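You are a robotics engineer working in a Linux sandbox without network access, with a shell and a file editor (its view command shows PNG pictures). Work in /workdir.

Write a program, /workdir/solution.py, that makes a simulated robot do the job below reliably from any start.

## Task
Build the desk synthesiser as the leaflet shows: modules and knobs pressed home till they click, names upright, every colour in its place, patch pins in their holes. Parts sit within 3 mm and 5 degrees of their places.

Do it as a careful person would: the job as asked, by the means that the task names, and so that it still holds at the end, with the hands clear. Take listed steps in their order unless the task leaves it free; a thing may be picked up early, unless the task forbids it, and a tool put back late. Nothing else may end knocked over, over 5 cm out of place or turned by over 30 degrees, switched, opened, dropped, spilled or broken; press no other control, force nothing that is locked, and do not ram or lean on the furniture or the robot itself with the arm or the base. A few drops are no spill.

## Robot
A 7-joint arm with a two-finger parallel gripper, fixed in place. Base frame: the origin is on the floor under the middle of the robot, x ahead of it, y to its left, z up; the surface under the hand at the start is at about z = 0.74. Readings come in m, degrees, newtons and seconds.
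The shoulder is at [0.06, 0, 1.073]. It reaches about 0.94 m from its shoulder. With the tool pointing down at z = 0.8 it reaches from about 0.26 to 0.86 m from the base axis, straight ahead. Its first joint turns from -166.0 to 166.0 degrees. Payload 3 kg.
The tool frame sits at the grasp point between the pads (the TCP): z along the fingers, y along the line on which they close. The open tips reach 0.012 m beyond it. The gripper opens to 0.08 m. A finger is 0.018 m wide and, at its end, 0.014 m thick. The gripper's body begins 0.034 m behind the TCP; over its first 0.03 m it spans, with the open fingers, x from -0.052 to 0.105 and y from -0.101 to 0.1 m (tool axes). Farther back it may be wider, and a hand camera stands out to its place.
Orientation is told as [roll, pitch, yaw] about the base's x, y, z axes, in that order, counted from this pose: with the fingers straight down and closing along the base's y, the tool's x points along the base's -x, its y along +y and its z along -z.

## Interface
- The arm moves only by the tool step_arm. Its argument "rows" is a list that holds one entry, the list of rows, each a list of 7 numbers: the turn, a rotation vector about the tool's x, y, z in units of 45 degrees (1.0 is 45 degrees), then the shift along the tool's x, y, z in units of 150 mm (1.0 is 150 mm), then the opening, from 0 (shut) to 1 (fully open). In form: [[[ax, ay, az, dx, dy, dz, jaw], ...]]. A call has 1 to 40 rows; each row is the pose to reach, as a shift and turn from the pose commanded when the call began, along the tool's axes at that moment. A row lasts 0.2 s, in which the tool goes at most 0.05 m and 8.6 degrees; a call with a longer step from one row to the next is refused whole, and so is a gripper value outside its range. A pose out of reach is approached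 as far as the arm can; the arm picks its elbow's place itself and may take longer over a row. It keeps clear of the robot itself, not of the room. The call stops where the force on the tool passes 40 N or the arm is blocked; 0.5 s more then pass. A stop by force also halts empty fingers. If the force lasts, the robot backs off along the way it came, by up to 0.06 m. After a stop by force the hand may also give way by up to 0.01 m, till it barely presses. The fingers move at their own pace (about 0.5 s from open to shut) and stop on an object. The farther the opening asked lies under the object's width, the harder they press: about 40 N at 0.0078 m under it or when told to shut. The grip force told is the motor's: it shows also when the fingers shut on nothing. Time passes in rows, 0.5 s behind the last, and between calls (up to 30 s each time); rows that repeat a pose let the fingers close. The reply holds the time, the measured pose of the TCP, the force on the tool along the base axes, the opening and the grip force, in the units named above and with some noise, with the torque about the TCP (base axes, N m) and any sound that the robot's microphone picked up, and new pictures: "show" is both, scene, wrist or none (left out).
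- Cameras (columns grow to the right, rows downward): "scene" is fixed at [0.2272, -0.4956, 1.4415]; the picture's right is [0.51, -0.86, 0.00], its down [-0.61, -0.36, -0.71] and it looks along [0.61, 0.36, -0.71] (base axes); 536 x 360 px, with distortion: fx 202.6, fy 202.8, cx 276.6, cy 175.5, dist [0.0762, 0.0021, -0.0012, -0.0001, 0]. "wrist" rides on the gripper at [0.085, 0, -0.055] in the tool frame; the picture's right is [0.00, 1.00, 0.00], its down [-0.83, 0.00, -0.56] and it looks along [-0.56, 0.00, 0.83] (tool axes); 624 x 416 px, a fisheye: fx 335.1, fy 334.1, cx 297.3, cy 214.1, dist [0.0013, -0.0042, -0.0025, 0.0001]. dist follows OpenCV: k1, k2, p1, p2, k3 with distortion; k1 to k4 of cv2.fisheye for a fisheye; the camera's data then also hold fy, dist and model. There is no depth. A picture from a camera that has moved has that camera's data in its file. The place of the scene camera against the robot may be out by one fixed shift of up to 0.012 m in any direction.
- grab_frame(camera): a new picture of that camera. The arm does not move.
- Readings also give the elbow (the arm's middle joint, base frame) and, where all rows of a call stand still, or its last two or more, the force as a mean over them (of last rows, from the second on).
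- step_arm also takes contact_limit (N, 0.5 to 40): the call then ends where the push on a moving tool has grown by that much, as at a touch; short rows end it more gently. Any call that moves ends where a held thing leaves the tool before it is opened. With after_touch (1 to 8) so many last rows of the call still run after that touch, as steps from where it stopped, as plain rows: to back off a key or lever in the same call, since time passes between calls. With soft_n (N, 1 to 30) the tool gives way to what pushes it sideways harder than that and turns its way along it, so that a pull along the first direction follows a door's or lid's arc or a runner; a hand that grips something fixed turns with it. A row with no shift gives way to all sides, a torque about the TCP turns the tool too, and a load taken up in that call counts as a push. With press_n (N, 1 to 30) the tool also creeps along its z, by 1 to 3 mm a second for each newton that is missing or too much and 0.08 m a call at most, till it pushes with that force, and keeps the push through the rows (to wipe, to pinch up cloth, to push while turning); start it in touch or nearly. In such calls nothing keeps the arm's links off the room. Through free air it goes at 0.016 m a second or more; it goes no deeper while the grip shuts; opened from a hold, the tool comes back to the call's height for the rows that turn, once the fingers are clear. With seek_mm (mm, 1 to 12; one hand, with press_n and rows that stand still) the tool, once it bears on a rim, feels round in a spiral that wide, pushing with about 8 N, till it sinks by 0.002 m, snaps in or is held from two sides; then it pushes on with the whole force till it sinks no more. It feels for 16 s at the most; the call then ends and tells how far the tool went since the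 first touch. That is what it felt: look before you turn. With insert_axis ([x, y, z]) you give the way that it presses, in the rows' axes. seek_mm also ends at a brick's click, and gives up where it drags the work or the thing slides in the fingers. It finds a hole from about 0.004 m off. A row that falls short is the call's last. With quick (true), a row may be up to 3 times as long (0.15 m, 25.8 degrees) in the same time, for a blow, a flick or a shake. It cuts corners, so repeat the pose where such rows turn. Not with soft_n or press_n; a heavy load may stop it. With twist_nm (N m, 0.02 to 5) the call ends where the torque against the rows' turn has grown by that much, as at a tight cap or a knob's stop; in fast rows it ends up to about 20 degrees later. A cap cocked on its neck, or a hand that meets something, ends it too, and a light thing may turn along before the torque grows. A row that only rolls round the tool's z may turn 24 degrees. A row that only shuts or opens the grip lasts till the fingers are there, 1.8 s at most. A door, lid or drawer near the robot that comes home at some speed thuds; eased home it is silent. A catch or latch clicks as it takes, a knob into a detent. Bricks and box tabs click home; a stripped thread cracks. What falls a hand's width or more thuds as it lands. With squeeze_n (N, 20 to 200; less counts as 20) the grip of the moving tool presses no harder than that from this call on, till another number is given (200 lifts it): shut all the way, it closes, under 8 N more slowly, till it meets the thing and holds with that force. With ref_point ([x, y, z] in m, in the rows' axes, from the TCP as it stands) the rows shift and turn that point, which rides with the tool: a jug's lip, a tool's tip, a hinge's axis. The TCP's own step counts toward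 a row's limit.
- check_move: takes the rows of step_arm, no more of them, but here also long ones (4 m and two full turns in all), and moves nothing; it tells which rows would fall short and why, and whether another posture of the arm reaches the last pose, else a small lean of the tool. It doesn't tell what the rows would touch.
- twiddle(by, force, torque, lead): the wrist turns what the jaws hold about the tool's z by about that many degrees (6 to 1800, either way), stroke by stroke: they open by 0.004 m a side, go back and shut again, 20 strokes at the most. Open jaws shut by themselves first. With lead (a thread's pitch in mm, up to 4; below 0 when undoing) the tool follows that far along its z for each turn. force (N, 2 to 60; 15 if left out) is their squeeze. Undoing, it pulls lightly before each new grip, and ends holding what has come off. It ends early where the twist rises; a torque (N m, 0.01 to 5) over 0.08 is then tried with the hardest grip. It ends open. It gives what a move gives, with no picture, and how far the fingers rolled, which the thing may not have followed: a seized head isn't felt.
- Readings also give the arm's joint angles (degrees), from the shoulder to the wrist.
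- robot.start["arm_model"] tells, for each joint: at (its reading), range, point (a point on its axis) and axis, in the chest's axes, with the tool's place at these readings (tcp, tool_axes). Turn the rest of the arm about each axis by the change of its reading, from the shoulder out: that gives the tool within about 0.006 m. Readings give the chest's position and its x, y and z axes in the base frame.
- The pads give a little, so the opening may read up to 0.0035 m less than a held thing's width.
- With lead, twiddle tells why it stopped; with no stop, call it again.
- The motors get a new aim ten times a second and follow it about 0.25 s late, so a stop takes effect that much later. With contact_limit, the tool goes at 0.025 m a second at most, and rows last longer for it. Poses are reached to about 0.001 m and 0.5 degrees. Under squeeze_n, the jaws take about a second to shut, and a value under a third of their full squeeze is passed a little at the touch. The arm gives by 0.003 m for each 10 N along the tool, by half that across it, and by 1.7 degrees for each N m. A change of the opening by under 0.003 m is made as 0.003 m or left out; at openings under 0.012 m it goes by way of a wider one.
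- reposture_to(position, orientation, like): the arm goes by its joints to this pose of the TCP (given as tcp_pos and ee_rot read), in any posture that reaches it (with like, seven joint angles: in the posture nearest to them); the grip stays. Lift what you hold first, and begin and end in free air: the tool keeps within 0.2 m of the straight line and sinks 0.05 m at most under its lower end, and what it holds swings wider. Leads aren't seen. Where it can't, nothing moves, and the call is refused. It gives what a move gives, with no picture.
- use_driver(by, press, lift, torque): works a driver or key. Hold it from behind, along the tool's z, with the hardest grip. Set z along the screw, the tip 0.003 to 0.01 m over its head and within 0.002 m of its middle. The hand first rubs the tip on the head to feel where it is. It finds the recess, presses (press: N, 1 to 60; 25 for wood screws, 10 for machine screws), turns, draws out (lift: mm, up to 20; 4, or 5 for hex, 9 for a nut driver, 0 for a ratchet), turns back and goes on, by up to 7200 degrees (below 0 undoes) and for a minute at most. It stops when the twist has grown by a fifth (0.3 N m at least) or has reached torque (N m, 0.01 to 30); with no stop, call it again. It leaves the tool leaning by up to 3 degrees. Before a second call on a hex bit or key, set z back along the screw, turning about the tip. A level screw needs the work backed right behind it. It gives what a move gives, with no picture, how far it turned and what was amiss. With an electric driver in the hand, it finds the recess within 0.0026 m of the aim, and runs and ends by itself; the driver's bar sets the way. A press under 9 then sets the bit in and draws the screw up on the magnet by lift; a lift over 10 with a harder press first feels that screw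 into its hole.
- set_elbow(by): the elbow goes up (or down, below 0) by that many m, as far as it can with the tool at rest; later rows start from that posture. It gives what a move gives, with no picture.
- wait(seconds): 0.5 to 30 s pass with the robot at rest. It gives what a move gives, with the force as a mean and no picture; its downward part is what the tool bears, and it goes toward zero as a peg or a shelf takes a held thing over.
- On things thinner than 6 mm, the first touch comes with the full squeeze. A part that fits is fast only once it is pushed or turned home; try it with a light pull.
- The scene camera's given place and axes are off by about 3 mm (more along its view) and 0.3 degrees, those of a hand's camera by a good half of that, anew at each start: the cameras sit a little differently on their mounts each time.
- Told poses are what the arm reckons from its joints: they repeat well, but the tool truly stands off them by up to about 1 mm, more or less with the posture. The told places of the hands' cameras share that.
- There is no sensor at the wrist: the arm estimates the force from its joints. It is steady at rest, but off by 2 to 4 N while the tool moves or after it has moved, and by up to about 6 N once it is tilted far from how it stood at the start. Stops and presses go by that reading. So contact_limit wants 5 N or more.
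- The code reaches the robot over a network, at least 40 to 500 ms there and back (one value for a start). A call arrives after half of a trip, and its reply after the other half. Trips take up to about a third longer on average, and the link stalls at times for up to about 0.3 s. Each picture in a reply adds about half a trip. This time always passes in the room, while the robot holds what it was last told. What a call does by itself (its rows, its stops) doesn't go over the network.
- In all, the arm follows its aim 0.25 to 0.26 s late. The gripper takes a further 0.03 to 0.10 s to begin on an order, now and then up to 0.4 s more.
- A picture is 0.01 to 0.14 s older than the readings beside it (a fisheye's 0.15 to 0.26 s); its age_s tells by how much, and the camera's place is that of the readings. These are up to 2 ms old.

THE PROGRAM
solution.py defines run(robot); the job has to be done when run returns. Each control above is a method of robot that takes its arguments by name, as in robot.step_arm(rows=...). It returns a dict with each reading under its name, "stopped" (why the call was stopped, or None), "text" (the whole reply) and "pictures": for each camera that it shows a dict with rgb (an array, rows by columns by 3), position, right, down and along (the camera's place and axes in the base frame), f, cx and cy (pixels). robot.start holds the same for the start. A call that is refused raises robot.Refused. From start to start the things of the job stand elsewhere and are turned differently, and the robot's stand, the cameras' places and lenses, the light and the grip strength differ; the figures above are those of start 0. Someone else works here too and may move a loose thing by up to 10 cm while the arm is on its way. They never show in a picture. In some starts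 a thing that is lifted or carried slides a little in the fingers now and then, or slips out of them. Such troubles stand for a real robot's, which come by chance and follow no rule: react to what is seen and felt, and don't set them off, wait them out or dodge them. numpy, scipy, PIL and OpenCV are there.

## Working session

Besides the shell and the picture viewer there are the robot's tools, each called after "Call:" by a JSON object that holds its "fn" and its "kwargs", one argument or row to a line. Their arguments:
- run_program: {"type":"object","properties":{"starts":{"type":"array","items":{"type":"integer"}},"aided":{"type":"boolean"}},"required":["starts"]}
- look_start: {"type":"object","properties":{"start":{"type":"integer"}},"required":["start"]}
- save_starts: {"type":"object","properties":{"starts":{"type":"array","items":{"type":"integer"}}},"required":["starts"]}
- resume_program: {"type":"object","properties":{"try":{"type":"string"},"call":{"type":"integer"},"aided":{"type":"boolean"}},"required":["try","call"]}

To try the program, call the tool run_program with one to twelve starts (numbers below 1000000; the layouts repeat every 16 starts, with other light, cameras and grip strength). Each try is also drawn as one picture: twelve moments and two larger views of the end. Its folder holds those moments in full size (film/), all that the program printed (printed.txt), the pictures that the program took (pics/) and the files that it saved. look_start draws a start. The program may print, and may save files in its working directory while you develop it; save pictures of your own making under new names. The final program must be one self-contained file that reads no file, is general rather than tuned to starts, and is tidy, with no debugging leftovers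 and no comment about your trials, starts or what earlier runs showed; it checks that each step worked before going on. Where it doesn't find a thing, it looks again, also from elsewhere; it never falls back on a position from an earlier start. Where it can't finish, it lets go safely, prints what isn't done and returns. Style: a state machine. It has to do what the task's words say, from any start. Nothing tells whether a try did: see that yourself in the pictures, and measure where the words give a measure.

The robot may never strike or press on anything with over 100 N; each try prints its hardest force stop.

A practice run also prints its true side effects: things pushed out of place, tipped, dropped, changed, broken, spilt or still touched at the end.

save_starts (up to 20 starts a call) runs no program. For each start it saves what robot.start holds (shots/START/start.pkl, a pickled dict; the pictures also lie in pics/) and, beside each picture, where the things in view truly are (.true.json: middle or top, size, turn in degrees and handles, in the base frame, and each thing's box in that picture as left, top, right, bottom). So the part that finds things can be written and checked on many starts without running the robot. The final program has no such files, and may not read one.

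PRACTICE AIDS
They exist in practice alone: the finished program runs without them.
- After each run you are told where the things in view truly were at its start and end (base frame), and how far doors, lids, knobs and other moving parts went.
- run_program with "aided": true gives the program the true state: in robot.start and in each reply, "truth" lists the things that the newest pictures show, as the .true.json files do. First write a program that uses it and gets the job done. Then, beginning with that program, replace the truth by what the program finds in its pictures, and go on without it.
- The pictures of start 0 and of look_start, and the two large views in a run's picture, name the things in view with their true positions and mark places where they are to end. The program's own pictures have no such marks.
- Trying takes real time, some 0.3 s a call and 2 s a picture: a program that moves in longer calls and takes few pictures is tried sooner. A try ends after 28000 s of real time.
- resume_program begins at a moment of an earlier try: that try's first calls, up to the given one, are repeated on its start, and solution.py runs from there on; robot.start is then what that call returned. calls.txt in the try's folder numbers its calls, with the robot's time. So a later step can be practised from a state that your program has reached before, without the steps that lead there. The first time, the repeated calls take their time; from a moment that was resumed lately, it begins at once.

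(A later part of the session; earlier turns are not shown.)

```bash
cd /workdir; cat src/35_parts.py src/40_room.py
```

```text
def panel_colour(views, case):
    """The log colour of the patch panel between its holes."""
    points = spread(case.row, HOLES[[0, 1, 2, 4, 5, 6, 8, 9, 10]] + (0.011, -0.011))
    colours = [sample(view.log, view.project(points[view.sees(points)])) for view in views
               if view.sees(points).any()]
    colours = np.concatenate(colours)
    unclipped = colours[colours.max(1) < np.log(250)]
    return np.median(unclipped if len(unclipped) > 5 else colours, 0)


# ------------------------------------------------------------------------------- the modules

def module_seeds(views, colour):
    """Rough poses of panels of this colour, with scores, the best first."""
    step = 0.004
    shape = Drawing(MODULE_HALF + 0.012, step, (-0.6,))
    shape.box(0, 0, MODULE_HALF, (1.0,))
    seeds = []
    for view in views:
        frame = Frame(*view.on_level(view.middle - (0, 30), BOARD + MODULE_HEIGHT), 0.0)
        plan, seen = view.plan(view.tints[colour], frame, (0.45, 0.45), step)
        x, y = plan_axes((0.45, 0.45), step)
        scores = []
        for yaw in range(0, 180, 10):
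            kernel = np.pad(shape.image[..., 0], ((4, 4), (14, 14)))
            middle = (np.array(kernel.shape[::-1]) - 1) / 2
            kernel = cv2.warpAffine(kernel, cv2.getRotationMatrix2D(tuple(middle), -yaw, 1.0),
                                    kernel.shape[::-1])
            scores.append(cv2.filter2D(plan * seen, -1, kernel / kernel[kernel > 0].sum()))
        best = np.max(scores, 0)
        for row, column in peaks(best, 0.3, 15):
            yaw = 10.0 * np.argmax([score[row, column] for score in scores])
            seeds.append((float(best[row, column]), Frame(*frame.at(x[column], y[row]), yaw)))
    return sorted(seeds, key=lambda item: -item[0])


def peaks(image, least, size):
    return np.argwhere((image > least) & (image == ndimage.maximum_filter(image, size)))


def fit_module(views, module, colour, play, rise=0.0):
    """The panel's pose that best suits these views, with its score; either end may be the name."""
    edge, edge_normals = outline(MODULE_HALF, 0.008)
    tab, tab_normals = outline(TAB_HALF, 0.005)
    points, normals = np.concatenate([edge, tab]), np.concatenate([edge_normals, tab_normals])
    lift = np.append(np.zeros(len(edge)), np.full(len(tab), TAB_HEIGHT))[:, None] * UP

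    def score(poses, slack):
        inner, outer = (tint_score(views, spread(poses, edge + side * (0.002 + slack) * edge_normals), colour)
                        for side in (-1, 1))
        sharp = edge_score(views, spread(poses, points) + lift, spread(poses * (0, 0, 0, 1), normals), slack)
        return 0.5 * (sharp + inner - 0.5 * outer)

    row, quality = climb(score, module.row, (play, play, rise, 700 * play), slack=play / 3, rounds=11)
    return quality, Frame(*row)


def name_lead(views, module):
    """Above 0 where the name lies at the frame's +y end and the jacks at the other, else below 0."""
    middle = lattice(np.linspace(-0.005, 0.005, 21), np.linspace(0.053, 0.059, 7))
    busy = []
    for end in (1, -1):
        points = spread(module.row, end * middle)
        busy.append(np.mean([sample(view.log, view.project(points)).mean(1).std() + 0.01
                             for view in views if view.sees(points).all()] or [np.nan]))
    return float(np.nan_to_num(np.log(busy[0] / busy[1])))


# ---------------------------------------------------------------------------- knobs and pins

KINDS = {'red': ('knob', 'pin'), 'black': ('knob',), 'cream': ('knob',),
         'yellow': ('pin',), 'green': ('pin',)}


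def depth_below(kind, rise):
    """How far a knob or a pin's head reaches below its centre when its axis rises by this sine."""
    return np.abs(rise) * LENGTH[kind] / 2 + np.sqrt(np.maximum(1 - rise ** 2, 0)) * RADIUS[kind]


@dataclass(eq=False)
class Part:
    """A knob or a pin's head, its axis toward the end that goes in; or a panel, toward its name."""
    kind: str
    colour: str
    centre: np.ndarray
    axis: np.ndarray
    quality: float = 0.0
    way_known: bool = False
    failures: int = 0

    @property
    def frame(self):
        """The frame at the centre that has its x along the axis."""
        return Frame(*self.centre, float(bearing(self.axis)))

    @property
    def standing(self):
        return abs(self.axis[2]) > 0.9

    @property
    def foot(self):
        return self.centre[2] - depth_below(self.kind, self.axis[2])

    def overlaps(self, other):
        if (self.kind == 'module') != (other.kind == 'module'):
            return False
        return np.linalg.norm(self.centre - other.centre) < (0.035 if self.kind == 'module' else 0.0095)

    def sits_like(self, other):
        return ((self.kind, self.colour) == (other.kind, other.colour) and self.axis @ other.axis > 0.99
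                and np.linalg.norm(self.centre - other.centre) < 0.003)

    def bulk(self):
        """Points on the part's outside, enough to keep it clear of other things."""
        if self.kind == 'module':
            return spread(self.frame.row, outline(MODULE_HALF[::-1], 0.015)[0]) - MODULE_HEIGHT * UP
        tip = TIP_LENGTH if self.kind == 'pin' else 0.0
        ends = self.centre + np.outer((-LENGTH[self.kind] / 2, LENGTH[self.kind] / 2 + tip), self.axis)
        return np.concatenate([ends + step for step in RADIUS[self.kind] * np.vstack([np.eye(3), -np.eye(3)])])


def cylinder_edges(view, centres, axes, radius, length):
    """A cylinder's outline and near rim as the view has them: points and outward normals."""
    toward = unit(view.position - centres)[:, None]
    axes = axes[:, None] * np.where((axes[:, None] * toward).sum(-1, keepdims=True) < 0, -1, 1)
    facing = (axes * toward).sum(-1, keepdims=True)
    side = unit(np.cross(axes, toward))
    front, along = np.cross(side, axes), np.cross(side, toward) * -1
    arc = np.radians([15, 45, 75, 105, 135, 165])[:, None]
    points, normals = [], []
    for sign in (-1, 1):
        stations = length * np.linspace(-0.35, 0.35, 4)[:, None]
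        points.append(stations * axes + sign * radius * side)
        normals.append(np.repeat(sign * side, len(stations), 1))
    for end, half in ((1, 1), (-1, -1), (1, -1)):
        points.append(end * length / 2 * axes + (radius - 0.0003) * (np.cos(arc) * side - half * np.sin(arc) * front))
        normals.append(unit(np.cos(arc) * facing * side + half * np.sin(arc) * along))
    return centres[:, None] + np.concatenate(points, 1), np.concatenate(normals, 1)


def cylinder_score(views, kind, colour, rows, slack):
    """Rates rows of x, y, z, yaw and rise as poses of a part of this kind and colour."""
    centres, axes = rows[:, :3], heading(rows[:, 3], rows[:, 4])
    scores = []
    for view in views:
        points, normals = cylinder_edges(view, centres, axes, RADIUS[kind], LENGTH[kind])
        rim, outward = points[:, :20], normals[:, :20] * (0.0015 + slack)
        inner = np.concatenate([rim - outward, (rim + centres[:, None])[:, ::2] / 2], 1)
        tint = tint_score([view], inner, colour) - 0.8 * tint_score([view], rim + outward, colour)
        weights = np.where(np.arange(points.shape[1]) < 20, 1.0, 0.5)
        scores.append(0.65 * edge_score([view], points, normals, slack, weights) + 0.35 * tint)
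    return np.mean(scores, 0)


def fit_part(views, colour, seed, ground):
    """The knob or pin of this colour that best explains the views near the seed."""
    found = []
    seeds = [seed, views[0].on_level(views[0].project(seed), ground + 0.008)]
    for kind in KINDS[colour]:
        def score(rows, slack):
            slope = np.minimum(np.abs(rows[:, 4]), np.abs(90 - rows[:, 4]))
            gap = np.abs(rows[:, 2] - depth_below(kind, np.sin(np.radians(rows[:, 4]))) - ground)
            return cylinder_score(views, kind, colour, rows, slack) - 0.001 * slope - 0.03 * ramp(gap, 0.002, 0.008)

        standing = [(*point, 0, 90) for point in seeds]
        lying = [(*point, yaw, 0) for point in seeds for yaw in range(0, 180, 15)]
        for start, scale in ((standing, (0.003, 0.003, 0.005, 0, 0)), (lying, (0.003, 0.003, 0.005, 15, 12))):
            row, quality = climb(score, start, scale, slack=0.001, count=100)
            found.append(Part(kind, colour, row[:3], heading(row[3], row[4]), quality))
    return max(found, key=lambda part: part.quality)


def part_seeds(views, frame, half):
    """Colours and rough places of the small blobs on which the views agree."""
    step = 0.002
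    x, y = plan_axes(half, step)
    levels = DESK + np.array([0.008, 0.016, 0.026, 0.038, 0.052])
    colours = list(KINDS)
    images = [np.dstack([view.tints[colour] for colour in colours]) for view in views]
    blobs = []
    for z in levels:
        total, count = 0.0, 0
        for view, image in zip(views, images):
            plan, seen = view.plan(image, replace(frame, z=z), half, step)
            seen = cv2.erode(seen.astype(np.uint8), np.ones((9, 9)))[..., None]
            blob = cv2.GaussianBlur(plan, (0, 0), 2.0) - 1.2 * cv2.GaussianBlur(plan, (0, 0), 8.0)
            total, count = total + seen * np.log(np.maximum(blob, 0.02)), count + seen
        blobs.append(np.exp(total / np.maximum(count, 1)) * (count >= min(2, len(views))))
    blobs = np.array(blobs)
    return [(colour, frame.at(x[column], y[row], levels[blobs[:, row, column, k].argmax()]))
            for k, colour in enumerate(colours) for row, column in peaks(blobs[..., k].max(0), 0.15, 7)]


def tip_lead(views, part):
    """Above 0 where a brass tip shows at the end that the axis points to, else below 0."""
    leads = []
    for end in (1, -1):
        stations = end * (LENGTH['pin'] / 2 + np.linspace(0.002, 0.010, 5))[:, None] * part.axis
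        scores = []
        for view in views:
            side = unit(np.cross(part.axis, view.position - part.centre))
            normals = np.repeat([side, -side], len(stations), 0)
            points = part.centre + np.tile(stations, (2, 1)) + TIP_RADIUS * normals
            shifted = points + np.linspace(-0.0012, 0.0012, 7)[:, None, None] * side
            scores.append(edge_score([view], shifted, normals, 0.0).max())
        leads.append(np.mean(scores))
    return leads[0] - leads[1]


def bore_darkness(view, part, end):
    """How much darker the middle of a knob's end is than its rim; None if it is turned away."""
    face, normal = part.centre + end * LENGTH['knob'] / 2 * part.axis, end * part.axis
    if normal @ unit(view.position - face) < 0.4 or not view.sees(face[None])[0]:
        return None
    first = unit(np.cross(normal, (0.3, 0.5, 0.8)))
    ring = heading(np.arange(0, 360, 30))[:, :2] @ np.array([first, np.cross(normal, first)])
    middle, rim = (np.median(sample(view.log, view.project(face + radius * ring)).mean(1))
                   for radius in (0.0012, 0.0052))
    return float(rim - middle)


# ---------------------------------------------------------------------------------- the room

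AREA = Frame(0.45, 0.10, DESK, 0.0)
AREA_HALF = np.array([0.70, 0.95])


def sweep_levels(views, step):
    """Stereo on level planes: for each cell of the area, the height at which the views agree."""
    levels = np.concatenate([DESK + np.arange(-0.06, 0.14, 0.005), DESK + np.arange(0.14, 0.32, 0.01)])
    x, y = plan_axes(AREA_HALF, step)
    shape = (len(levels), len(y), len(x))
    total, squares, count = (np.zeros(shape, np.float32) for _ in range(3))
    for view in views:
        height = view.position[2] - DESK
        grey = cv2.GaussianBlur(view.log.mean(2), (0, 0), 0.35 * step * view.focal[0] / height)
        aim = (view.on_level(view.middle - (0, 30), DESK) + view.position)[:2] / 2 - AREA.row[:2]
        columns, rows = (np.flatnonzero(np.abs(axis - at) < 1.1 * height) for axis, at in zip((x, y), aim))
        if min(len(columns), len(rows)) < 9:
            continue
        window = np.s_[rows[0]:rows[-1] + 1, columns[0]:columns[-1] + 1]
        ground = np.dstack([*np.meshgrid(AREA.x + x[columns], AREA.y + y[rows]), np.zeros((len(rows), len(columns)))])
        for k in np.flatnonzero(levels < DESK + 0.65 * height):
            pixels = view.project(ground + levels[k] * UP)
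            plan = sample(grey, pixels)
            plan -= cv2.blur(plan, (7, 7))
            seen = cv2.erode(sample(view.clear, pixels, cv2.INTER_NEAREST), np.ones((7, 7)))
            plan *= seen / np.sqrt(cv2.blur(plan * plan, (7, 7)) + 1e-5)
            total[k][window] += plan
            squares[k][window] += plan * plan
            count[k][window] += seen
    agreement = (total ** 2 - squares) / (count * (count - 1) + 2)
    agreement = np.array([cv2.blur(layer, (7, 7)) for layer in agreement])
    return levels[agreement.argmax(0)], agreement.max(0)


def colour_spread(views, heights, step):
    """For each cell of the area, how far the views differ on its colour at these heights."""
    x, y = plan_axes(AREA_HALF, step)
    points = np.dstack([*np.meshgrid(AREA.x + x, AREA.y + y), heights])
    total, squares, count = 0.0, 0.0, 1e-6
    for view in views:
        seen = view.sees(points)[..., None]
        colours = sample(view.log, view.project(points)) * seen
        total, squares, count = total + colours, squares + colours ** 2, count + seen
    return np.sqrt(np.abs(squares - total ** 2 / count) / np.maximum(count - 1, 1)).mean(-1)


def disc(cells):
    return cv2.getStructuringElement(cv2.MORPH_ELLIPSE, (2 * cells + 1,) * 2)


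def cells_of(points, step):
    """Column and row, with fractions, of these points in a map of the area."""
    return (np.asarray(points)[..., :2] - AREA.row[:2] + step * np.round(AREA_HALF / step)) / step


def look_up(image, points, step):
    cells = np.clip(np.rint(cells_of(points, step)).astype(int), 0, np.array(image.shape[1::-1]) - 1)
    return image[cells[..., 1], cells[..., 0]]


def fill(image, corners, step, value):
    cv2.fillConvexPoly(image, np.rint(16 * cells_of(corners, step)).astype(np.int32), value, shift=4)


def box(frame, half, x=0.0, y=0.0):
    return spread(frame.row, np.array([(-1, -1), (1, -1), (1, 1), (-1, 1)]) * half + (x, y))


def slabs(part):
    """A part as flat tops: pairs of a height and an outline."""
    frame, top = part.frame, part.centre[2]
    if part.kind == 'module':
        return [(top, box(frame, MODULE_HALF[::-1])), (top + TAB_HEIGHT, box(frame, TAB_HALF[::-1]))]
    pieces = [(0.0, RADIUS[part.kind], LENGTH[part.kind])]
    if part.kind == 'pin':
        pieces.append(((LENGTH['pin'] + TIP_LENGTH) / 2, TIP_RADIUS, TIP_LENGTH))
    rise, run = part.axis[2], np.linalg.norm(part.axis[:2])
    if part.standing:
        return [(top + rise * along + length / 2, part.centre + radius * heading(np.arange(0, 360, 22.5)))
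                for along, radius, length in pieces]
    return [(top + rise * along + abs(rise) * length / 2 + radius,
             box(frame, (length / 2, radius), run * along)) for along, radius, length in pieces]


class Room:
    """What is known of the desk, the furniture round it and the things on it."""

    COARSE = 0.004

    def __init__(self):
        shape = [len(axis) for axis in plan_axes(AREA_HALF, self.COARSE)][::-1]
        self.desk = np.ones(shape, np.uint8)
        self.furniture = np.full(shape, DESK, np.float32)
        self.case = None
        self.tray = None
        self.loose = []
        self.fitted = []

    def chart(self, views):
        """Finds the desk top and what stands higher round it."""
        level, agreement = sweep_levels(views, self.COARSE)
        sure = agreement > 0.3
        bare, desk = (cv2.morphologyEx(np.uint8(sure & (level > DESK - 0.012) & (level < DESK + rise)),
                                       cv2.MORPH_OPEN, disc(2)) for rise in (0.012, 0.056))
        for _, corners in self.ground_tops():
            fill(bare, corners, self.COARSE, 1)
        labels, _ = ndimage.label(cv2.morphologyEx(desk | bare, cv2.MORPH_CLOSE, disc(12)))
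        self.desk = np.uint8(ndimage.binary_fill_holes(labels == look_up(labels, self.case.at(), self.COARSE)))
        high = sure & (level > DESK + 0.02) & (colour_spread(views, level, self.COARSE) < 0.2)
        labels, _ = ndimage.label(cv2.morphologyEx(np.uint8(high), cv2.MORPH_OPEN, disc(1)))
        high &= (labels > 0) & (np.bincount(labels.ravel())[labels] >= 40)
        heights = cv2.medianBlur(np.float32(np.where(high, level, DESK)), 3)
        heights = cv2.morphologyEx(heights, cv2.MORPH_CLOSE, disc(10))
        self.furniture = np.where(cv2.morphologyEx(bare, cv2.MORPH_CLOSE, disc(12)), np.float32(DESK), heights)
        for part in self.loose:
            self.clear_round(part)

    def clear_round(self, part):
        """Takes a part off the chart, on which it would pass for furniture."""
        half = MODULE_HALF[::-1] + 0.045 if part.kind == 'module' else (0.02, 0.02)
        round_part = np.zeros_like(self.desk)
        fill(round_part, box(part.frame, half), self.COARSE, 1)
        self.furniture[(round_part > 0) & (self.furniture < part.centre[2] + 0.035)] = DESK

    def on_desk(self, point, beyond):
        """Whether the point lies on the desk or no farther than this beyond it."""
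        return bool(look_up(cv2.dilate(self.desk, disc(round(beyond / self.COARSE))), point, self.COARSE))

    def ground_tops(self):
        tops = []
        if self.case:
            tops += [(MODULE_PANEL, box(self.case, (0.116, CASE_HALF[1]), -0.052)),
                     (PATCH_PANEL, box(self.case, CASE_HALF))]
            tops += [(DESK + 0.044, box(self.case, (0.006, CASE_HALF[1] + 0.001), x)) for x in (-0.174, 0.174)]
        if self.tray:
            middle = TRAY_HALF - RIM_WIDTH / 2
            tops += [(BOARD, box(self.tray, TRAY_HALF)), (BLOCK, box(self.tray, BLOCK_HALF, 0, BLOCK_Y))]
            for side in (-1, 1):
                tops += [(RIM, box(self.tray, (RIM_WIDTH / 2, TRAY_HALF[1]), side * middle[0])),
                         (RIM, box(self.tray, (TRAY_HALF[0], RIM_WIDTH / 2), 0, side * middle[1]))]
        return tops

    def tops(self, without=None):
        parts = [part for part in self.loose if part is not without]
        parts += [seat.part(self.case) for seat in self.fitted]
        return self.ground_tops() + [slab for part in parts for slab in slabs(part)]

    def ground_under(self, point):
        """The height of the desk, tray or case at this point."""
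        return max([DESK] + [z for z, corners in self.ground_tops() if cv2.pointPolygonTest(
            np.float32(corners[:, :2]), (float(point[0]), float(point[1])), False) >= 0])

    def hole_at(self, point):
        """Whether the block or the patch panel has a hole under this point."""
        return any(np.linalg.norm(frame.local(point) - holes, axis=1).min() < 0.003
                   for frame, holes in ((self.tray, BLOCK_HOLES), (self.case, HOLES)))

    def block_homes(self, pin):
        """The pin as it would stand in each of the block's free holes."""
        homes = [replace(pin, centre=self.tray.at(*hole, BLOCK + LENGTH['pin'] / 2), axis=-UP) for hole in BLOCK_HOLES]
        return [home for home in homes if all(np.linalg.norm(home.centre - part.centre) > 0.025 for part in self.loose)]


def prism(corners, spans, step):
    """Points along a line in the tool's x and z, drawn out over these spans of its y."""
    corners = np.array(corners)
    edge = np.concatenate([np.linspace(a, b, 1 + math.ceil(np.linalg.norm(b - a) / step))
                           for a, b in zip(corners, corners[1:])])
    across = np.concatenate([np.linspace(a, b, 1 + math.ceil(abs(b - a) / step)) for a, b in spans])
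    return np.array([(x, y, z) for x, z in edge for y in across])


def finger_points(opening, width):
    """Points of the pads and of the fingers above them, all the way from opening in to width."""
    def both(inner, outer):
        return [(side * (width / 2 + inner), side * (opening / 2 + outer)) for side in (-1, 1)]

    pads = prism([(-0.009, -0.008), (-0.009, 0.012), (0.009, 0.012), (0.009, -0.008)], both(0.0, 0.014), 0.002)
    shanks = [prism([(-0.010, top), (-0.010, end), (0.010, end), (0.010, top)], both(0.004, outer), 0.004)
              for top, end, outer in ((-0.018, -0.011, 0.020), (-0.034, -0.018, 0.027))]
    return pads, np.concatenate(shanks)


def lowest_edges(axes):
    """For each turn of the tool, the way from the TCP to the middle of the fingertips' lowest edge."""
    return 0.012 * axes[:, :, 2] - 0.009 * np.sign(axes[:, 2, :1].round(1)) * axes[:, :, 0]


BODY = np.concatenate([
    prism([(-0.030, -0.075), (-0.020, -0.034), (0.020, -0.034), (0.030, -0.075)], [(-0.102, 0.102)], 0.008),
    prism([(-0.052, -0.083), (-0.052, -0.047), (-0.025, -0.047)], [(-0.014, 0.014)], 0.007),
    prism([(0.030, -0.090), (0.080, -0.068), (0.097, -0.051), (0.116, -0.071)], [(-0.014, 0.014)], 0.007)])
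FLANGE = np.concatenate([
    prism([(-0.030, -0.10), (0.030, -0.10)], [(-0.102, 0.102)], 0.015),
    prism([(-0.055, -0.19), (-0.055, -0.11), (0.055, -0.11), (0.055, -0.19)], [(-0.07, 0.07)], 0.02)])


class Relief:
    """A height map of the room, to tell how low the hand may go."""

    FINE = 0.001

    def __init__(self, room, without=None):
        size = [len(axis) for axis in plan_axes(AREA_HALF, self.FINE)]
        self.heights = cv2.resize(room.furniture, size, interpolation=cv2.INTER_NEAREST)
        for z, corners in sorted(room.tops(without), key=lambda top: top[0]):
            fill(self.heights, corners, self.FINE, float(z))
        self.doubtful = np.where(room.desk, DESK, DESK + 0.16)
        self.widened = {}

    def height(self, points, margin):
        """The highest thing within the margin of each point."""
        step = self.FINE if margin < 0.005 else Room.COARSE
        if margin not in self.widened:
            heights = self.heights if margin < 0.005 else cv2.dilate(self.heights, np.ones((5, 5)))[::4, ::4]
            self.widened[margin] = cv2.dilate(heights, disc(int(margin / step)))
        return look_up(self.widened[margin], points, step)

    def floor(self, places, axes, points, margin):
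        """For each tool pose, the height of the tool at which one of these points would touch."""
        lows = []
        for first in range(0, len(places), 200):
            offsets = points @ axes[first:first + 200].transpose(0, 2, 1)
            lows.append((self.height(places[first:first + 200, None] + offsets, margin) - offsets[..., 2]).max(1))
        return np.concatenate(lows)

    def lowest(self, places, axes, opening, width, margin):
        """The least height of the tool that keeps the hand clear, the pads by this margin."""
        pads, shanks = finger_points(opening, width)
        return np.max([self.floor(places, axes, pads, margin) + 0.0007,
                       self.floor(places, axes, shanks, 0.002) + 0.002,
                       self.floor(places, axes, BODY, 0.005) + 0.002,
                       self.floor(places, axes, FLANGE, 0.008) + 0.01], 0)

    def doubt(self, places, axes):
        """For each tool pose, the share of the hand that is low where the desk was not seen."""
        points = places[:, None] + np.concatenate([BODY[::7], FLANGE]) @ axes.transpose(0, 2, 1)
        return (points[..., 2] < look_up(self.doubtful, points, Room.COARSE)).mean(1)

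    def arm_clear(self, kinematics, joints):
        """For each posture, whether the wrist and the forearm keep clear."""
        tcp, axes, points, _ = kinematics.forward(joints)
        links = np.stack([tcp - 0.2 * axes[:, :, 2], points[:, 5], (points[:, 5] + points[:, 3]) / 2], 1)
        return (links[..., 2] - 0.07 > self.height(links, 0.06)).all(1)
```

```bash
cd /workdir; cat src/45_plan.py src/48_hand.py
```

```text
# ---------------------------------------------------------------------------------- planning

TILTS = np.array([-32, -24, -16, -8, 0, 8, 16, 24, 32, 40, 45, 50], float)
TILT_RANGE = (-47.0, 59.0)
LEAST_HOLD = 0.15
SPARE_DEGREES = 7.0
PIN_SHORTFALL = 0.004


@dataclass(eq=False)
class Seat:
    """A place in the case's frame and the part that belongs there."""
    name: str
    kind: str
    colour: str
    x: float
    y: float
    base: 'Seat' = None
    tries: int = 0

    def part(self, case):
        """The part as it sits when it is home."""
        z = {'module': MODULE_PANEL, 'knob': MODULE_PANEL + 0.0024 + LENGTH['knob'] / 2,
             'pin': PATCH_PANEL + LENGTH['pin'] / 2}[self.kind]
        axis = heading(case.yaw + 90.0) if self.kind == 'module' else -UP
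        return Part(self.kind, self.colour, case.at(self.x, self.y, z), axis, way_known=True)


@dataclass
class Grasp:
    """A tool pose on a part, and the part's centre and axis in the tool's frame once it is held."""
    pose: Pose
    opening: float
    width: float
    centre: np.ndarray
    axis: np.ndarray
    value: float

    @property
    def lean(self):
        """The tilt of the tool at which the part's axis points straight down."""
        return -math.degrees(math.atan2(self.axis[0], self.axis[2]))


def hold(part, places, axes, endwise):
    """How well the pads would cover the part, from 0 to 1, for each tool pose."""
    if part.kind == 'module':
        line_points = part.centre + np.linspace(0.002, TAB_HEIGHT, 14)[:, None] * UP
    else:
        line_points = part.centre + np.arange(0.0005 - LENGTH[part.kind] / 2, LENGTH[part.kind] / 2, 0.001)[:, None] * part.axis
    x, _, z = np.moveaxis((line_points - places[:, None]) @ axes, -1, 0)
    depth = np.minimum(0.009 - np.abs(x), np.minimum(0.012 - z, z + 0.008))
    if endwise:
        return 0.6 * ramp(depth.min(1), 0.0005, 0.005)
    return np.minimum(1.0, np.clip(depth, 0, 0.004).sum(1) / 0.048)


def grips(part, skew):
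    """The ways to close on a part: yaws, width, middle of the grip, and whether end to end."""
    along = float(bearing(part.axis))
    if part.kind == 'module':
        return [((along, along + 180), 2 * TAB_HALF[0], part.centre, False)]
    if part.standing:
        return [(np.arange(0, 360, 15), 2 * RADIUS[part.kind], part.centre, False)]
    tip = TIP_LENGTH if part.kind == 'pin' else 0.0
    yaws = along + skew + np.array([0.0, 180.0])
    return [(yaws, 2 * RADIUS[part.kind], part.centre, False),
            (yaws + 90.0, LENGTH[part.kind] + tip, part.centre + tip / 2 * part.axis, True)]


class Planner:
    """Chooses how to take a part and where to bring it, for one state of the room."""

    def __init__(self, kinematics, room, without=None):
        self.kinematics, self.room = kinematics, room
        self.relief = Relief(room, without)

    def comfort(self, places, yaws, tilts):
        """From 0 to 1 with the arm's ease in these poses, less for doubts; -inf where it can't."""
        joints, spare = self.kinematics.posture(places, yaws, tilts)
        fine = (spare > SPARE_DEGREES) & self.relief.arm_clear(self.kinematics, joints)
        doubt = self.relief.doubt(places, tool_axes(yaws, tilts))
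        return np.where(fine, ramp(spare, 0, 20) - ramp(doubt, 0, 0.3), -np.inf)

    def grasps(self, part, skew=0.0):
        """The workable grasps of a part, the best first; closing jaws square it by the skew."""
        found = []
        upright = part.standing or part.kind == 'module'
        for yaws, width, middle, endwise in grips(part, skew):
            squared = replace(part, axis=Rotation.from_euler('z', 0 if endwise else skew, degrees=True).apply(part.axis))
            shifts = np.arange(-0.016, 0.0161, 0.0016)
            yaw, tilt, shift = lattice(yaws, TILTS, shifts).T
            axes = tool_axes(yaw, tilt)
            places = middle + shift[:, None] * heading(yaw)
            tips = part.centre[2] + 0.003 if part.kind == 'module' else part.foot + (0.004 if upright else 0.0007)
            places[:, 2] = tips - 0.012 * axes[:, 2, 2] + 0.009 * np.abs(axes[:, 2, 0])
            ideal = hold(squared, places, axes, endwise).reshape(-1, len(shifts))
            keep = (ideal > np.maximum(LEAST_HOLD, 0.85 * upright * ideal.max(1, keepdims=True))).ravel()
            comfort = np.full(len(keep), -np.inf)
            comfort[keep] = self.comfort(places[keep], yaw[keep], tilt[keep])
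            yaw, tilt, axes, places, comfort = (a[np.isfinite(comfort)] for a in (yaw, tilt, axes, places, comfort))
            for play, bonus in ((0.010, 0.15), (0.005, 0.0)) if len(yaw) else ():
                opening = width + play + (0.0 if endwise else 0.00035 * abs(skew))
                tight, roomy = places.copy(), places.copy()
                for raised, margin in ((tight, 0.001), (roomy, 0.003)):
                    raised[:, 2] = np.maximum(raised[:, 2], self.relief.lowest(places, axes, opening, width, margin))
                firm, safe = (hold(squared, raised, axes, endwise) for raised in (tight, roomy))
                off_centre = np.linalg.norm(np.cross(middle - tight, axes[:, :, 2]), axis=1)
                value = (np.sqrt(firm) + np.sqrt(safe) + bonus + 0.5 * comfort - 0.003 * np.abs(tilt)
                         - upright * (10 * off_centre + 0.01 * np.abs(tilt)) - 0.02 * abs(skew))
                found += [Grasp(Pose(tight[i], yaw[i], tilt[i]), opening, width, (part.centre - tight[i]) @ axes[i],
                                squared.axis @ axes[i], value[i]) for i in np.flatnonzero(firm > LEAST_HOLD)]
        return sorted(found, key=lambda grasp: -grasp.value)

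    def fitting(self, grasp, home):
        """The best tool pose that has the held part at its home, with its worth; or None."""
        if home.kind == 'module':
            turn = bearing(home.axis) - bearing(grasp.pose.axes @ grasp.axis)
            yaws, tilt = np.array([grasp.pose.yaw + turn]), grasp.pose.tilt
        elif abs(grasp.axis[1]) < 0.2 and TILT_RANGE[0] <= grasp.lean <= TILT_RANGE[1]:
            yaws, tilt = self.room.case.yaw + np.arange(0.0, 360.0, 15.0), grasp.lean
        else:
            return None
        tilts = np.full(len(yaws), tilt)
        axes = tool_axes(yaws, tilts)
        places = home.centre - axes @ grasp.centre
        tight, roomy = (places[:, 2] - self.relief.lowest(places, axes, grasp.width + play, grasp.width, margin)
                        for play, margin in ((0.005, 0.002), (0.008, 0.004)))
        allowed = PIN_SHORTFALL if home.kind == 'pin' else 0.0
        places[:, 2] -= np.clip(tight, -allowed, 0.0)
        worth = 0.5 * self.comfort(places, yaws, tilts) + 0.5 * ramp(roomy, -0.006, 0.002)
        worth = np.where(tight >= -allowed, worth - 0.0002 * np.abs(wrap(yaws - grasp.pose.yaw)), -np.inf)
        best = worth.argmax()
        return (Pose(places[best], yaws[best], tilt), worth[best]) if np.isfinite(worth[best]) else None

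    def direct(self, grasps, home):
        """The best of these grasps with which the part can go straight home; or None."""
        best, best_value, tried = None, -np.inf, {}
        for grasp in grasps:
            if grasp.value + 1.0 <= best_value:
                break
            hang = (round(grasp.pose.yaw) if home.kind == 'module' else 0, round(grasp.lean),
                    *np.round(grasp.centre / 0.001))
            if hang not in tried:
                tried[hang] = self.fitting(grasp, home)
            if tried[hang] and grasp.value + tried[hang][1] > best_value:
                best, best_value = grasp, grasp.value + tried[hang][1]
        return best

    def touching(self, point, yaw):
        """The easiest tool pose near this yaw that has the shut fingertips on the point."""
        turns, tilts = lattice(np.arange(-180.0, 180.0, 30.0), (0.0, -16.0, 16.0)).T
        places = point - lowest_edges(tool_axes(yaw + turns, tilts))
        best = (self.comfort(places, yaw + turns, tilts) - 0.02 * np.abs(tilts) - 0.001 * np.abs(turns)).argmax()
        return Pose(places[best], yaw + turns[best], tilts[best])

    def spots(self):
        """Free level places on the tray and on the desk beside it, the roomiest first."""
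        room = self.room
        flat = lattice(np.arange(-0.06, 0.25, 0.02), np.arange(-0.12, 0.03, 0.02))
        flat[:, 0] *= np.sign(room.tray.local(room.case.at())[0])
        points = spread(room.tray.row, flat)
        points[:, 2] = [room.ground_under(point) for point in points]
        inland = look_up(cv2.erode(room.desk, disc(12)), points, Room.COARSE) > 0
        points = points[inland & (points[:, 2] < RIM) & (self.relief.height(points, 0.028) < points[:, 2] + 0.001)]
        space = sum(self.relief.height(points, margin) < points[:, 2] + 0.004 for margin in (0.04, 0.06, 0.075))
        reach = np.abs(self.kinematics.radius(points) - 0.55)
        return points[np.argsort(-space - 1.5 * (points[:, 2] > DESK) + 10 * reach)]

    def resting(self, grasp, part):
        """The best tool pose in which to put the held part down for a better grasp; or None.

        Gives the pose, the part as it will lie, and the cost of what is then still to do.
        """
        tilts = np.arange(-34.0, 51.0, 2.0)
        rises = np.degrees(np.arcsin(np.clip((tool_axes(0.0, tilts) @ grasp.axis)[:, 2], -1, 1)))
        attitudes = [(0.0, 0.5, 28.0), (90.0, 2.0, 3.0)] + [(-90.0, 0.0, 5.0)] * (part.kind == 'knob')
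        costs = np.array([np.where(np.abs(rises - rise) <= slack, cost + np.abs(rises - rise) / 40, np.inf)
                          for rise, cost, slack in attitudes]) + np.abs(tilts) / 400
        attitude, index = np.unravel_index(costs.argmin(), costs.shape)
        spots = self.spots()[:12]
        if not np.isfinite(costs.min()) or not len(spots):
            return None
        rise, below = attitudes[attitude][0], depth_below(part.kind, math.sin(math.radians(rises[index])))
        which, yaws = lattice(np.arange(len(spots)), np.arange(0.0, 360.0, 20.0)).T
        ground, tilts = spots[which.astype(int)], np.full(len(yaws), tilts[index])
        axes = tool_axes(yaws, tilts)
        places = ground + (below + 0.0007) * UP - axes @ grasp.centre
        fall = np.maximum(0, self.relief.lowest(places, axes, grasp.width + 0.008, grasp.width, 0.003) - places[:, 2])
        places[:, 2] += fall
        worth = np.where(fall < 0.006, 0.5 * self.comfort(places, yaws, tilts) - 100 * fall - 0.03 * which, -np.inf)
        directions = heading(bearing(axes @ grasp.axis), rise)
        centres = ground + (RADIUS[part.kind] if rise == 0 else LENGTH[part.kind] / 2) * UP
        if rise == 0:
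            next_yaws, next_tilts = bearing(directions) + 180.0, np.full(len(yaws), 50.0)
            next_places = ground + 0.0165 * UP - 0.005 * directions
            blocked = np.max([self.relief.lowest(next_places, tool_axes(next_yaws + turn, next_tilts), 0.03, 0.012, 0.004)
                              for turn in (-8, 8)], 0) - next_places[:, 2]
            worth += np.maximum(self.comfort(next_places, next_yaws, next_tilts), -3) - 100 * np.maximum(blocked, 0)
        best = worth.argmax()
        if not np.isfinite(worth[best]):
            return None
        lying = replace(part, centre=centres[best], axis=directions[best])
        return Pose(places[best], yaws[best], tilts[best]), lying, costs.min()

    def indirect(self, grasps, part):
        """The best of these grasps with which the part can be put down elsewhere; or None."""
        best, best_value, tried = None, -np.inf, {}
        for grasp in grasps:
            if grasp.value <= best_value or len(tried) >= 12:
                break
            hang = (round(grasp.lean / 4), round(grasp.axis[1]))
            if hang not in tried:
                tried[hang] = self.resting(grasp, part)
            if tried[hang] and grasp.value - tried[hang][2] > best_value:
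                best, best_value = grasp, grasp.value - tried[hang][2]
        return best

    def rolling(self, part):
        """A pose of the shut fingertips on a lying part, and the shift that rolls it into the open."""
        along, crown = float(bearing(part.axis)), part.centre + RADIUS[part.kind] * UP
        way, yaws, tilts, behind = lattice((-90.0, 90.0), (along, along + 180.0), TILTS[np.abs(TILTS) < 35],
                                           np.arange(0.004, 0.0201, 0.002)).T
        sides, axes = heading(along + way), tool_axes(yaws, tilts)
        steps = np.arange(0.0, 0.04, 0.002)
        ahead = part.centre + (RADIUS[part.kind] + steps)[:, None] * sides[:, None]
        open_way = np.cumprod(self.relief.height(ahead, 0.004) < part.foot + 0.005, 1).sum(1) * 0.002
        rolled = np.minimum(behind - 0.002, open_way)
        places, shifts = crown + (0.014 - behind)[:, None] * sides - lowest_edges(axes), 2 * rolled[:, None] * sides
        clear = np.all([self.relief.lowest(places + share * shifts, axes, 0.0, 0.0, 0.001) < places[:, 2]
                        for share in (0.0, 0.5, 1.0)], 0)
        worth = 100 * rolled + 50 * open_way + 0.5 * self.comfort(places, yaws, tilts) - 0.01 * np.abs(tilts)
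        worth[~clear | (rolled < 0.002)] = -np.inf
        best = worth.argmax()
        return (Pose(places[best], yaws[best], tilts[best]), shifts[best]) if np.isfinite(worth[best]) else None


# ------------------------------------------------------------------- travelling and looking

LEAST_QUALITY = {'cream': 0.42, 'black': 0.48, 'red': 0.45, 'yellow': 0.45, 'green': 0.45}
LEAST_MODULE_QUALITY = 0.58
BORE_DARKNESS = 0.13
BROADSIDE = np.array([90, -90, 60, -60, 120, -120, 0, 180])


class Pilot:
    """Takes the hand through the room, clear of all that is known to be there."""

    def __init__(self, arm, room):
        self.arm, self.room, self.kinematics = arm, room, arm.kinematics

    def travel(self, goal, load=None, **options):
        """Goes to a pose in free air; load holds points of a carried thing in the tool's frame."""
        relief = Relief(self.room)
        path = self.route(goal, relief, load)
        if path is None:
            self.unwind(goal)
            path = self.route(goal, relief, load)
        if path is None or not self.arm.run(path + path[-1:], **options):
            raise Hindered('the hand could not get there')

    def unwind(self, goal):
        """Draws the hand up and in, and there takes a posture that suits the goal."""
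        start = self.arm.pose
        if start.place[2] < DESK + 0.26:
            self.arm.go(start.at_height(DESK + 0.26))
        place = self.kinematics.shoulder + 0.5 * heading(self.kinematics.azimuth(start.place))
        turn = self.kinematics.azimuth(place) - self.kinematics.azimuth(goal.place)
        self.arm.reposture(Pose(place, goal.yaw + turn, goal.tilt / 2).at_height(DESK + 0.32))

    def route(self, goal, relief, load):
        """Poses to the goal that the arm can follow, with the turn made where it is able to."""
        start, kinematics = self.arm.pose, self.kinematics
        swing = (kinematics.azimuth(goal.place) - kinematics.azimuth(start.place)
                 - math.degrees(kinematics.posture_for(goal)[6] - self.arm.joints[6]))
        goal = replace(goal, yaw=start.yaw + swing + wrap(goal.yaw - start.yaw - swing))
        middle = (start.place + goal.place) / 2
        inward = middle + (0.55 - kinematics.radius(middle)) * heading(kinematics.azimuth(middle))
        for via in (None, goal.place, start.place, middle, inward):
            turning = [] if via is None else [replace(start, place=via), replace(goal, place=via)]
            corners = [start, *turning, goal]
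            level = [start] + [pose for a, b in zip(corners, corners[1:]) for pose in line(a, b, 0.04)]
            cruise = self.lifted(level, relief, load)
            path = cruise[1:]
            if cruise[0].place[2] > start.place[2]:
                path = line(start, cruise[0], 0.025) + path
            if cruise[-1].place[2] > goal.place[2] + 0.001:
                path += cruise[-1:] + line(cruise[-1], goal, 0.025)
            if kinematics.follows(self.arm.joints, path):
                return path
        return None

    def lifted(self, poses, relief, load):
        """The poses raised so that the hand and its load pass over everything."""
        places, axes = np.array([pose.place for pose in poses]), np.array([pose.axes for pose in poses])
        points = np.concatenate([*(part[::5] for part in finger_points(self.arm.opening, self.arm.opening)),
                                 np.zeros((0, 3)) if load is None else load])
        needed = np.max([relief.floor(places, axes, points, 0.02) + 0.012,
                         DESK + 0.045 - (points @ axes.transpose(0, 2, 1))[..., 2].min(1),
                         relief.floor(places, axes, np.concatenate([BODY[::2], FLANGE]), 0.02) + 0.012], 0)
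        apart = np.abs(np.subtract.outer(*[np.arange(len(poses))] * 2))
        heights = np.maximum(places[:, 2], (needed - 0.012 * np.maximum(apart - 1, 0)).max(1))
        return [pose.at_height(z) for pose, z in zip(poses, heights)]


def sighting(target, yaw, tilt, distance):
    """The tool's place that has the target in the middle of the picture, at this distance."""
    return target - tool_axes(yaw, tilt) @ (CAMERA + distance * SIGHT)


def nearest(views, point, count):
    """So many of the views that show the point and its surroundings, the nearest first."""
    showing = [view for view in views if view.sees(point + 0.013 * heading(np.arange(0, 360, 60))).all()]
    return sorted(showing, key=lambda view: np.linalg.norm(view.position - point))[:count]


class Eyes:
    """Takes pictures with the hand camera and keeps the room's list of loose parts."""

    def __init__(self, pilot):
        self.pilot, self.arm, self.room, self.kinematics = pilot, pilot.arm, pilot.room, pilot.kinematics
        self.mount = np.zeros(6)
        self.white = None

    def adjust(self, views):
        for view in views:
            view.correct(self.mount)
            if self.white is not None:
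                view.balance(self.white)
        return views

    def picture_from(self, pose):
        self.arm.opening = FULL_OPENING
        self.pilot.travel(pose, show='wrist')
        view = View(self.arm.reply['pictures']['wrist'], self.arm.width)
        drift = np.abs(self.arm.joints - self.kinematics.posture_for(pose)).max()
        if drift > 0.6 and pose.place[2] > DESK + 0.13:
            self.arm.reposture(pose)
        return self.adjust([view])[0]

    def look(self, target, distance, sides=(0.0,), yaws=None, tilt=27.0):
        """Pictures of the target, stepping aside by these lengths; yaws come in order of liking."""
        kinematics, planner = self.kinematics, Planner(self.kinematics, self.room)
        if yaws is None:
            yaws = self.arm.pose.yaw + np.arange(0.0, 360.0, 30.0)
            yaws = yaws[np.argsort(np.abs(kinematics.roll(target, yaws) - math.degrees(self.arm.joints[6])))]
        yaw, side = lattice(yaws, sides).T
        axes, tilts = tool_axes(yaw, tilt), np.full(len(yaw), tilt)
        for back in np.arange(0.0, 0.3, 0.05):
            places = sighting(target - back * heading(kinematics.azimuth(target)), yaw, tilt, distance)
            places += side[:, None] * axes[:, :, 1]
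            rise = np.maximum(0, planner.relief.lowest(places, axes, FULL_OPENING, FULL_OPENING, 0.02) + 0.03 - places[:, 2])
            places[:, 2] += rise
            worth = (planner.comfort(places, yaw, tilts) - 15 * rise).reshape(len(yaws), -1).min(1)
            if np.isfinite(worth).any():
                first = len(sides) * (worth - 0.04 * np.arange(len(yaws))).argmax()
                return [self.picture_from(Pose(place, yaw[first], tilt)) for place in places[first:first + len(sides)]]
        raise Hindered('there is no place to look from')

    def look_at_case(self, sides=(0.0,)):
        """Pictures of the whole case, from which its pose is brought up to date."""
        case = self.room.case
        views = self.look(case.at(0.02, 0.0), 0.25, sides, case.yaw + BROADSIDE)
        fitted = fit_case(views, case, 0.005)
        if fitted is None:
            modules = sum(seat.kind == 'module' for seat in self.room.fitted)
            _, rough = search(views, lambda step: draw_case(step, modules), PATCH_PANEL)[0]
            fitted = fit_case(views, rough, 0.009)
        if fitted is not None:
            self.room.case = fit_case(views, fitted, 0.002) or fitted
        return views if fitted else None

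    def note(self, found, stale):
        """Takes the found parts into the list, in place of the stale ones and of their doubles."""
        known = self.room.loose
        taken = [seat.part(self.room.case) for seat in self.room.fitted]
        self.room.loose = [part for part in known if part not in stale]
        for part in sorted(found, key=lambda part: -part.quality):
            if any(part.overlaps(other) for other in taken):
                continue
            taken.append(part)
            part.failures = max([old.failures for old in known if part.overlaps(old)], default=0)
            self.room.loose = [old for old in self.room.loose if not part.overlaps(old)] + [part]
            self.room.clear_round(part)

    def find_modules(self, views, colours, frame=None, reach=1.0):
        """Lists the loose modules of these colours that the views show within reach of the frame."""
        frame, found = frame or self.room.case, []
        for colour in colours:
            seeds = []
            for _, seed in module_seeds(views, colour):
                if (self.room.on_desk(seed.at(), 0.04) and frame.covers(seed.at(), reach) and len(seeds) < 4
                        and all(np.linalg.norm(seed.at() - other.at()) > 0.03 for other in seeds)
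                        and not self.room.case.covers(seed.at(), CASE_HALF)):
                    seeds.append(seed)
            for seed in seeds:
                near = nearest(views, seed.at(), 3)
                if len(near) >= 2:
                    quality, panel = fit_module(near, seed, colour, 0.006, rise=0.004)
                    lead = name_lead(near, panel)
                    if quality > LEAST_MODULE_QUALITY and 0.023 < panel.z - DESK < 0.04:
                        found.append(Part('module', colour, panel.at(), heading(panel.yaw + math.copysign(90, lead)),
                                          quality, way_known=abs(lead) > 0.3))
        self.note(found, [part for part in self.room.loose if part.kind == 'module' and part.colour in colours
                          and frame.covers(part.centre, reach)])

    def find_small_parts(self, views, frame, reach):
        """Lists the loose knobs and pins that the views show within reach of the frame."""
        found = []
        for colour, seed in part_seeds(views, frame, np.array([reach, reach]) + 0.02):
            near = nearest(views, seed, 3)
            if len(near) >= 2 and frame.covers(seed, reach) and self.room.on_desk(seed, 0.02):
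                part = fit_part(near, colour, seed, self.room.ground_under(seed))
                least = LEAST_QUALITY[colour] + 0.1 * self.room.case.covers(part.centre, CASE_HALF)
                if part.quality > least and self.settle(part, views):
                    found.append(part)
        self.note(found, [part for part in self.room.loose if part.kind != 'module'
                          and frame.covers(part.centre, reach - 0.01) and len(nearest(views, part.centre, 2)) == 2])

    def settle(self, part, views):
        """Sets a part on what lies under it and tells its ends apart; whether it rests there at all."""
        ground = self.room.ground_under(part.centre)
        level = all(self.room.ground_under(point) == ground for point in part.centre + np.outer((-0.024, 0.024), part.axis))
        if abs(part.axis[2]) < (0.2 if level else 0.06):
            part.axis = heading(bearing(part.axis))
        gap = part.foot - ground
        if abs(gap) < 0.0025 and (part.standing or abs(part.axis[2]) < 0.1):
            part.centre[2] -= gap
        if part.standing:
            part.axis = UP if part.kind == 'pin' and not self.room.hole_at(part.centre) else -UP
        elif part.kind == 'pin':
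            part.axis = part.axis * math.copysign(1, tip_lead(nearest(views, part.centre, 3) or views, part))
        part.way_known = part.kind == 'pin'
        return -0.006 < gap < (0.004 if part.standing else 0.012)

    def find_bore(self, knob, views):
        """Points the knob's axis at its bored end, looking along it if it lies on its side."""
        if not knob.standing:
            yaws = bearing(knob.axis) + np.array([0, 180, 20, -20, 160, -160, 40, -40, 140, -140])
            views = self.look(knob.centre, 0.17, yaws=yaws, tilt=-8.0)
        for end in (1, -1):
            darkness = [value for value in (bore_darkness(view, knob, end) for view in views) if value is not None]
            if darkness:
                knob.axis = knob.axis * (end if np.mean(darkness) > BORE_DARKNESS else -end)
                knob.way_known = True
                return

    def in_place(self, views, home):
        """Whether the views show the part at its home."""
        if home.kind == 'module':
            panel = replace(home.frame, yaw=home.frame.yaw - 90.0)
            quality, seen = fit_module(views, panel, home.colour, 0.001)
            return quality > 0.5 and np.linalg.norm(seen.at() - panel.at()) < 0.003
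        crown = home.centre + LENGTH[home.kind] / 2 * UP + 0.0045 * heading(np.arange(0, 360, 45))
        return tint_score(views, crown, home.colour) > 0.3
```

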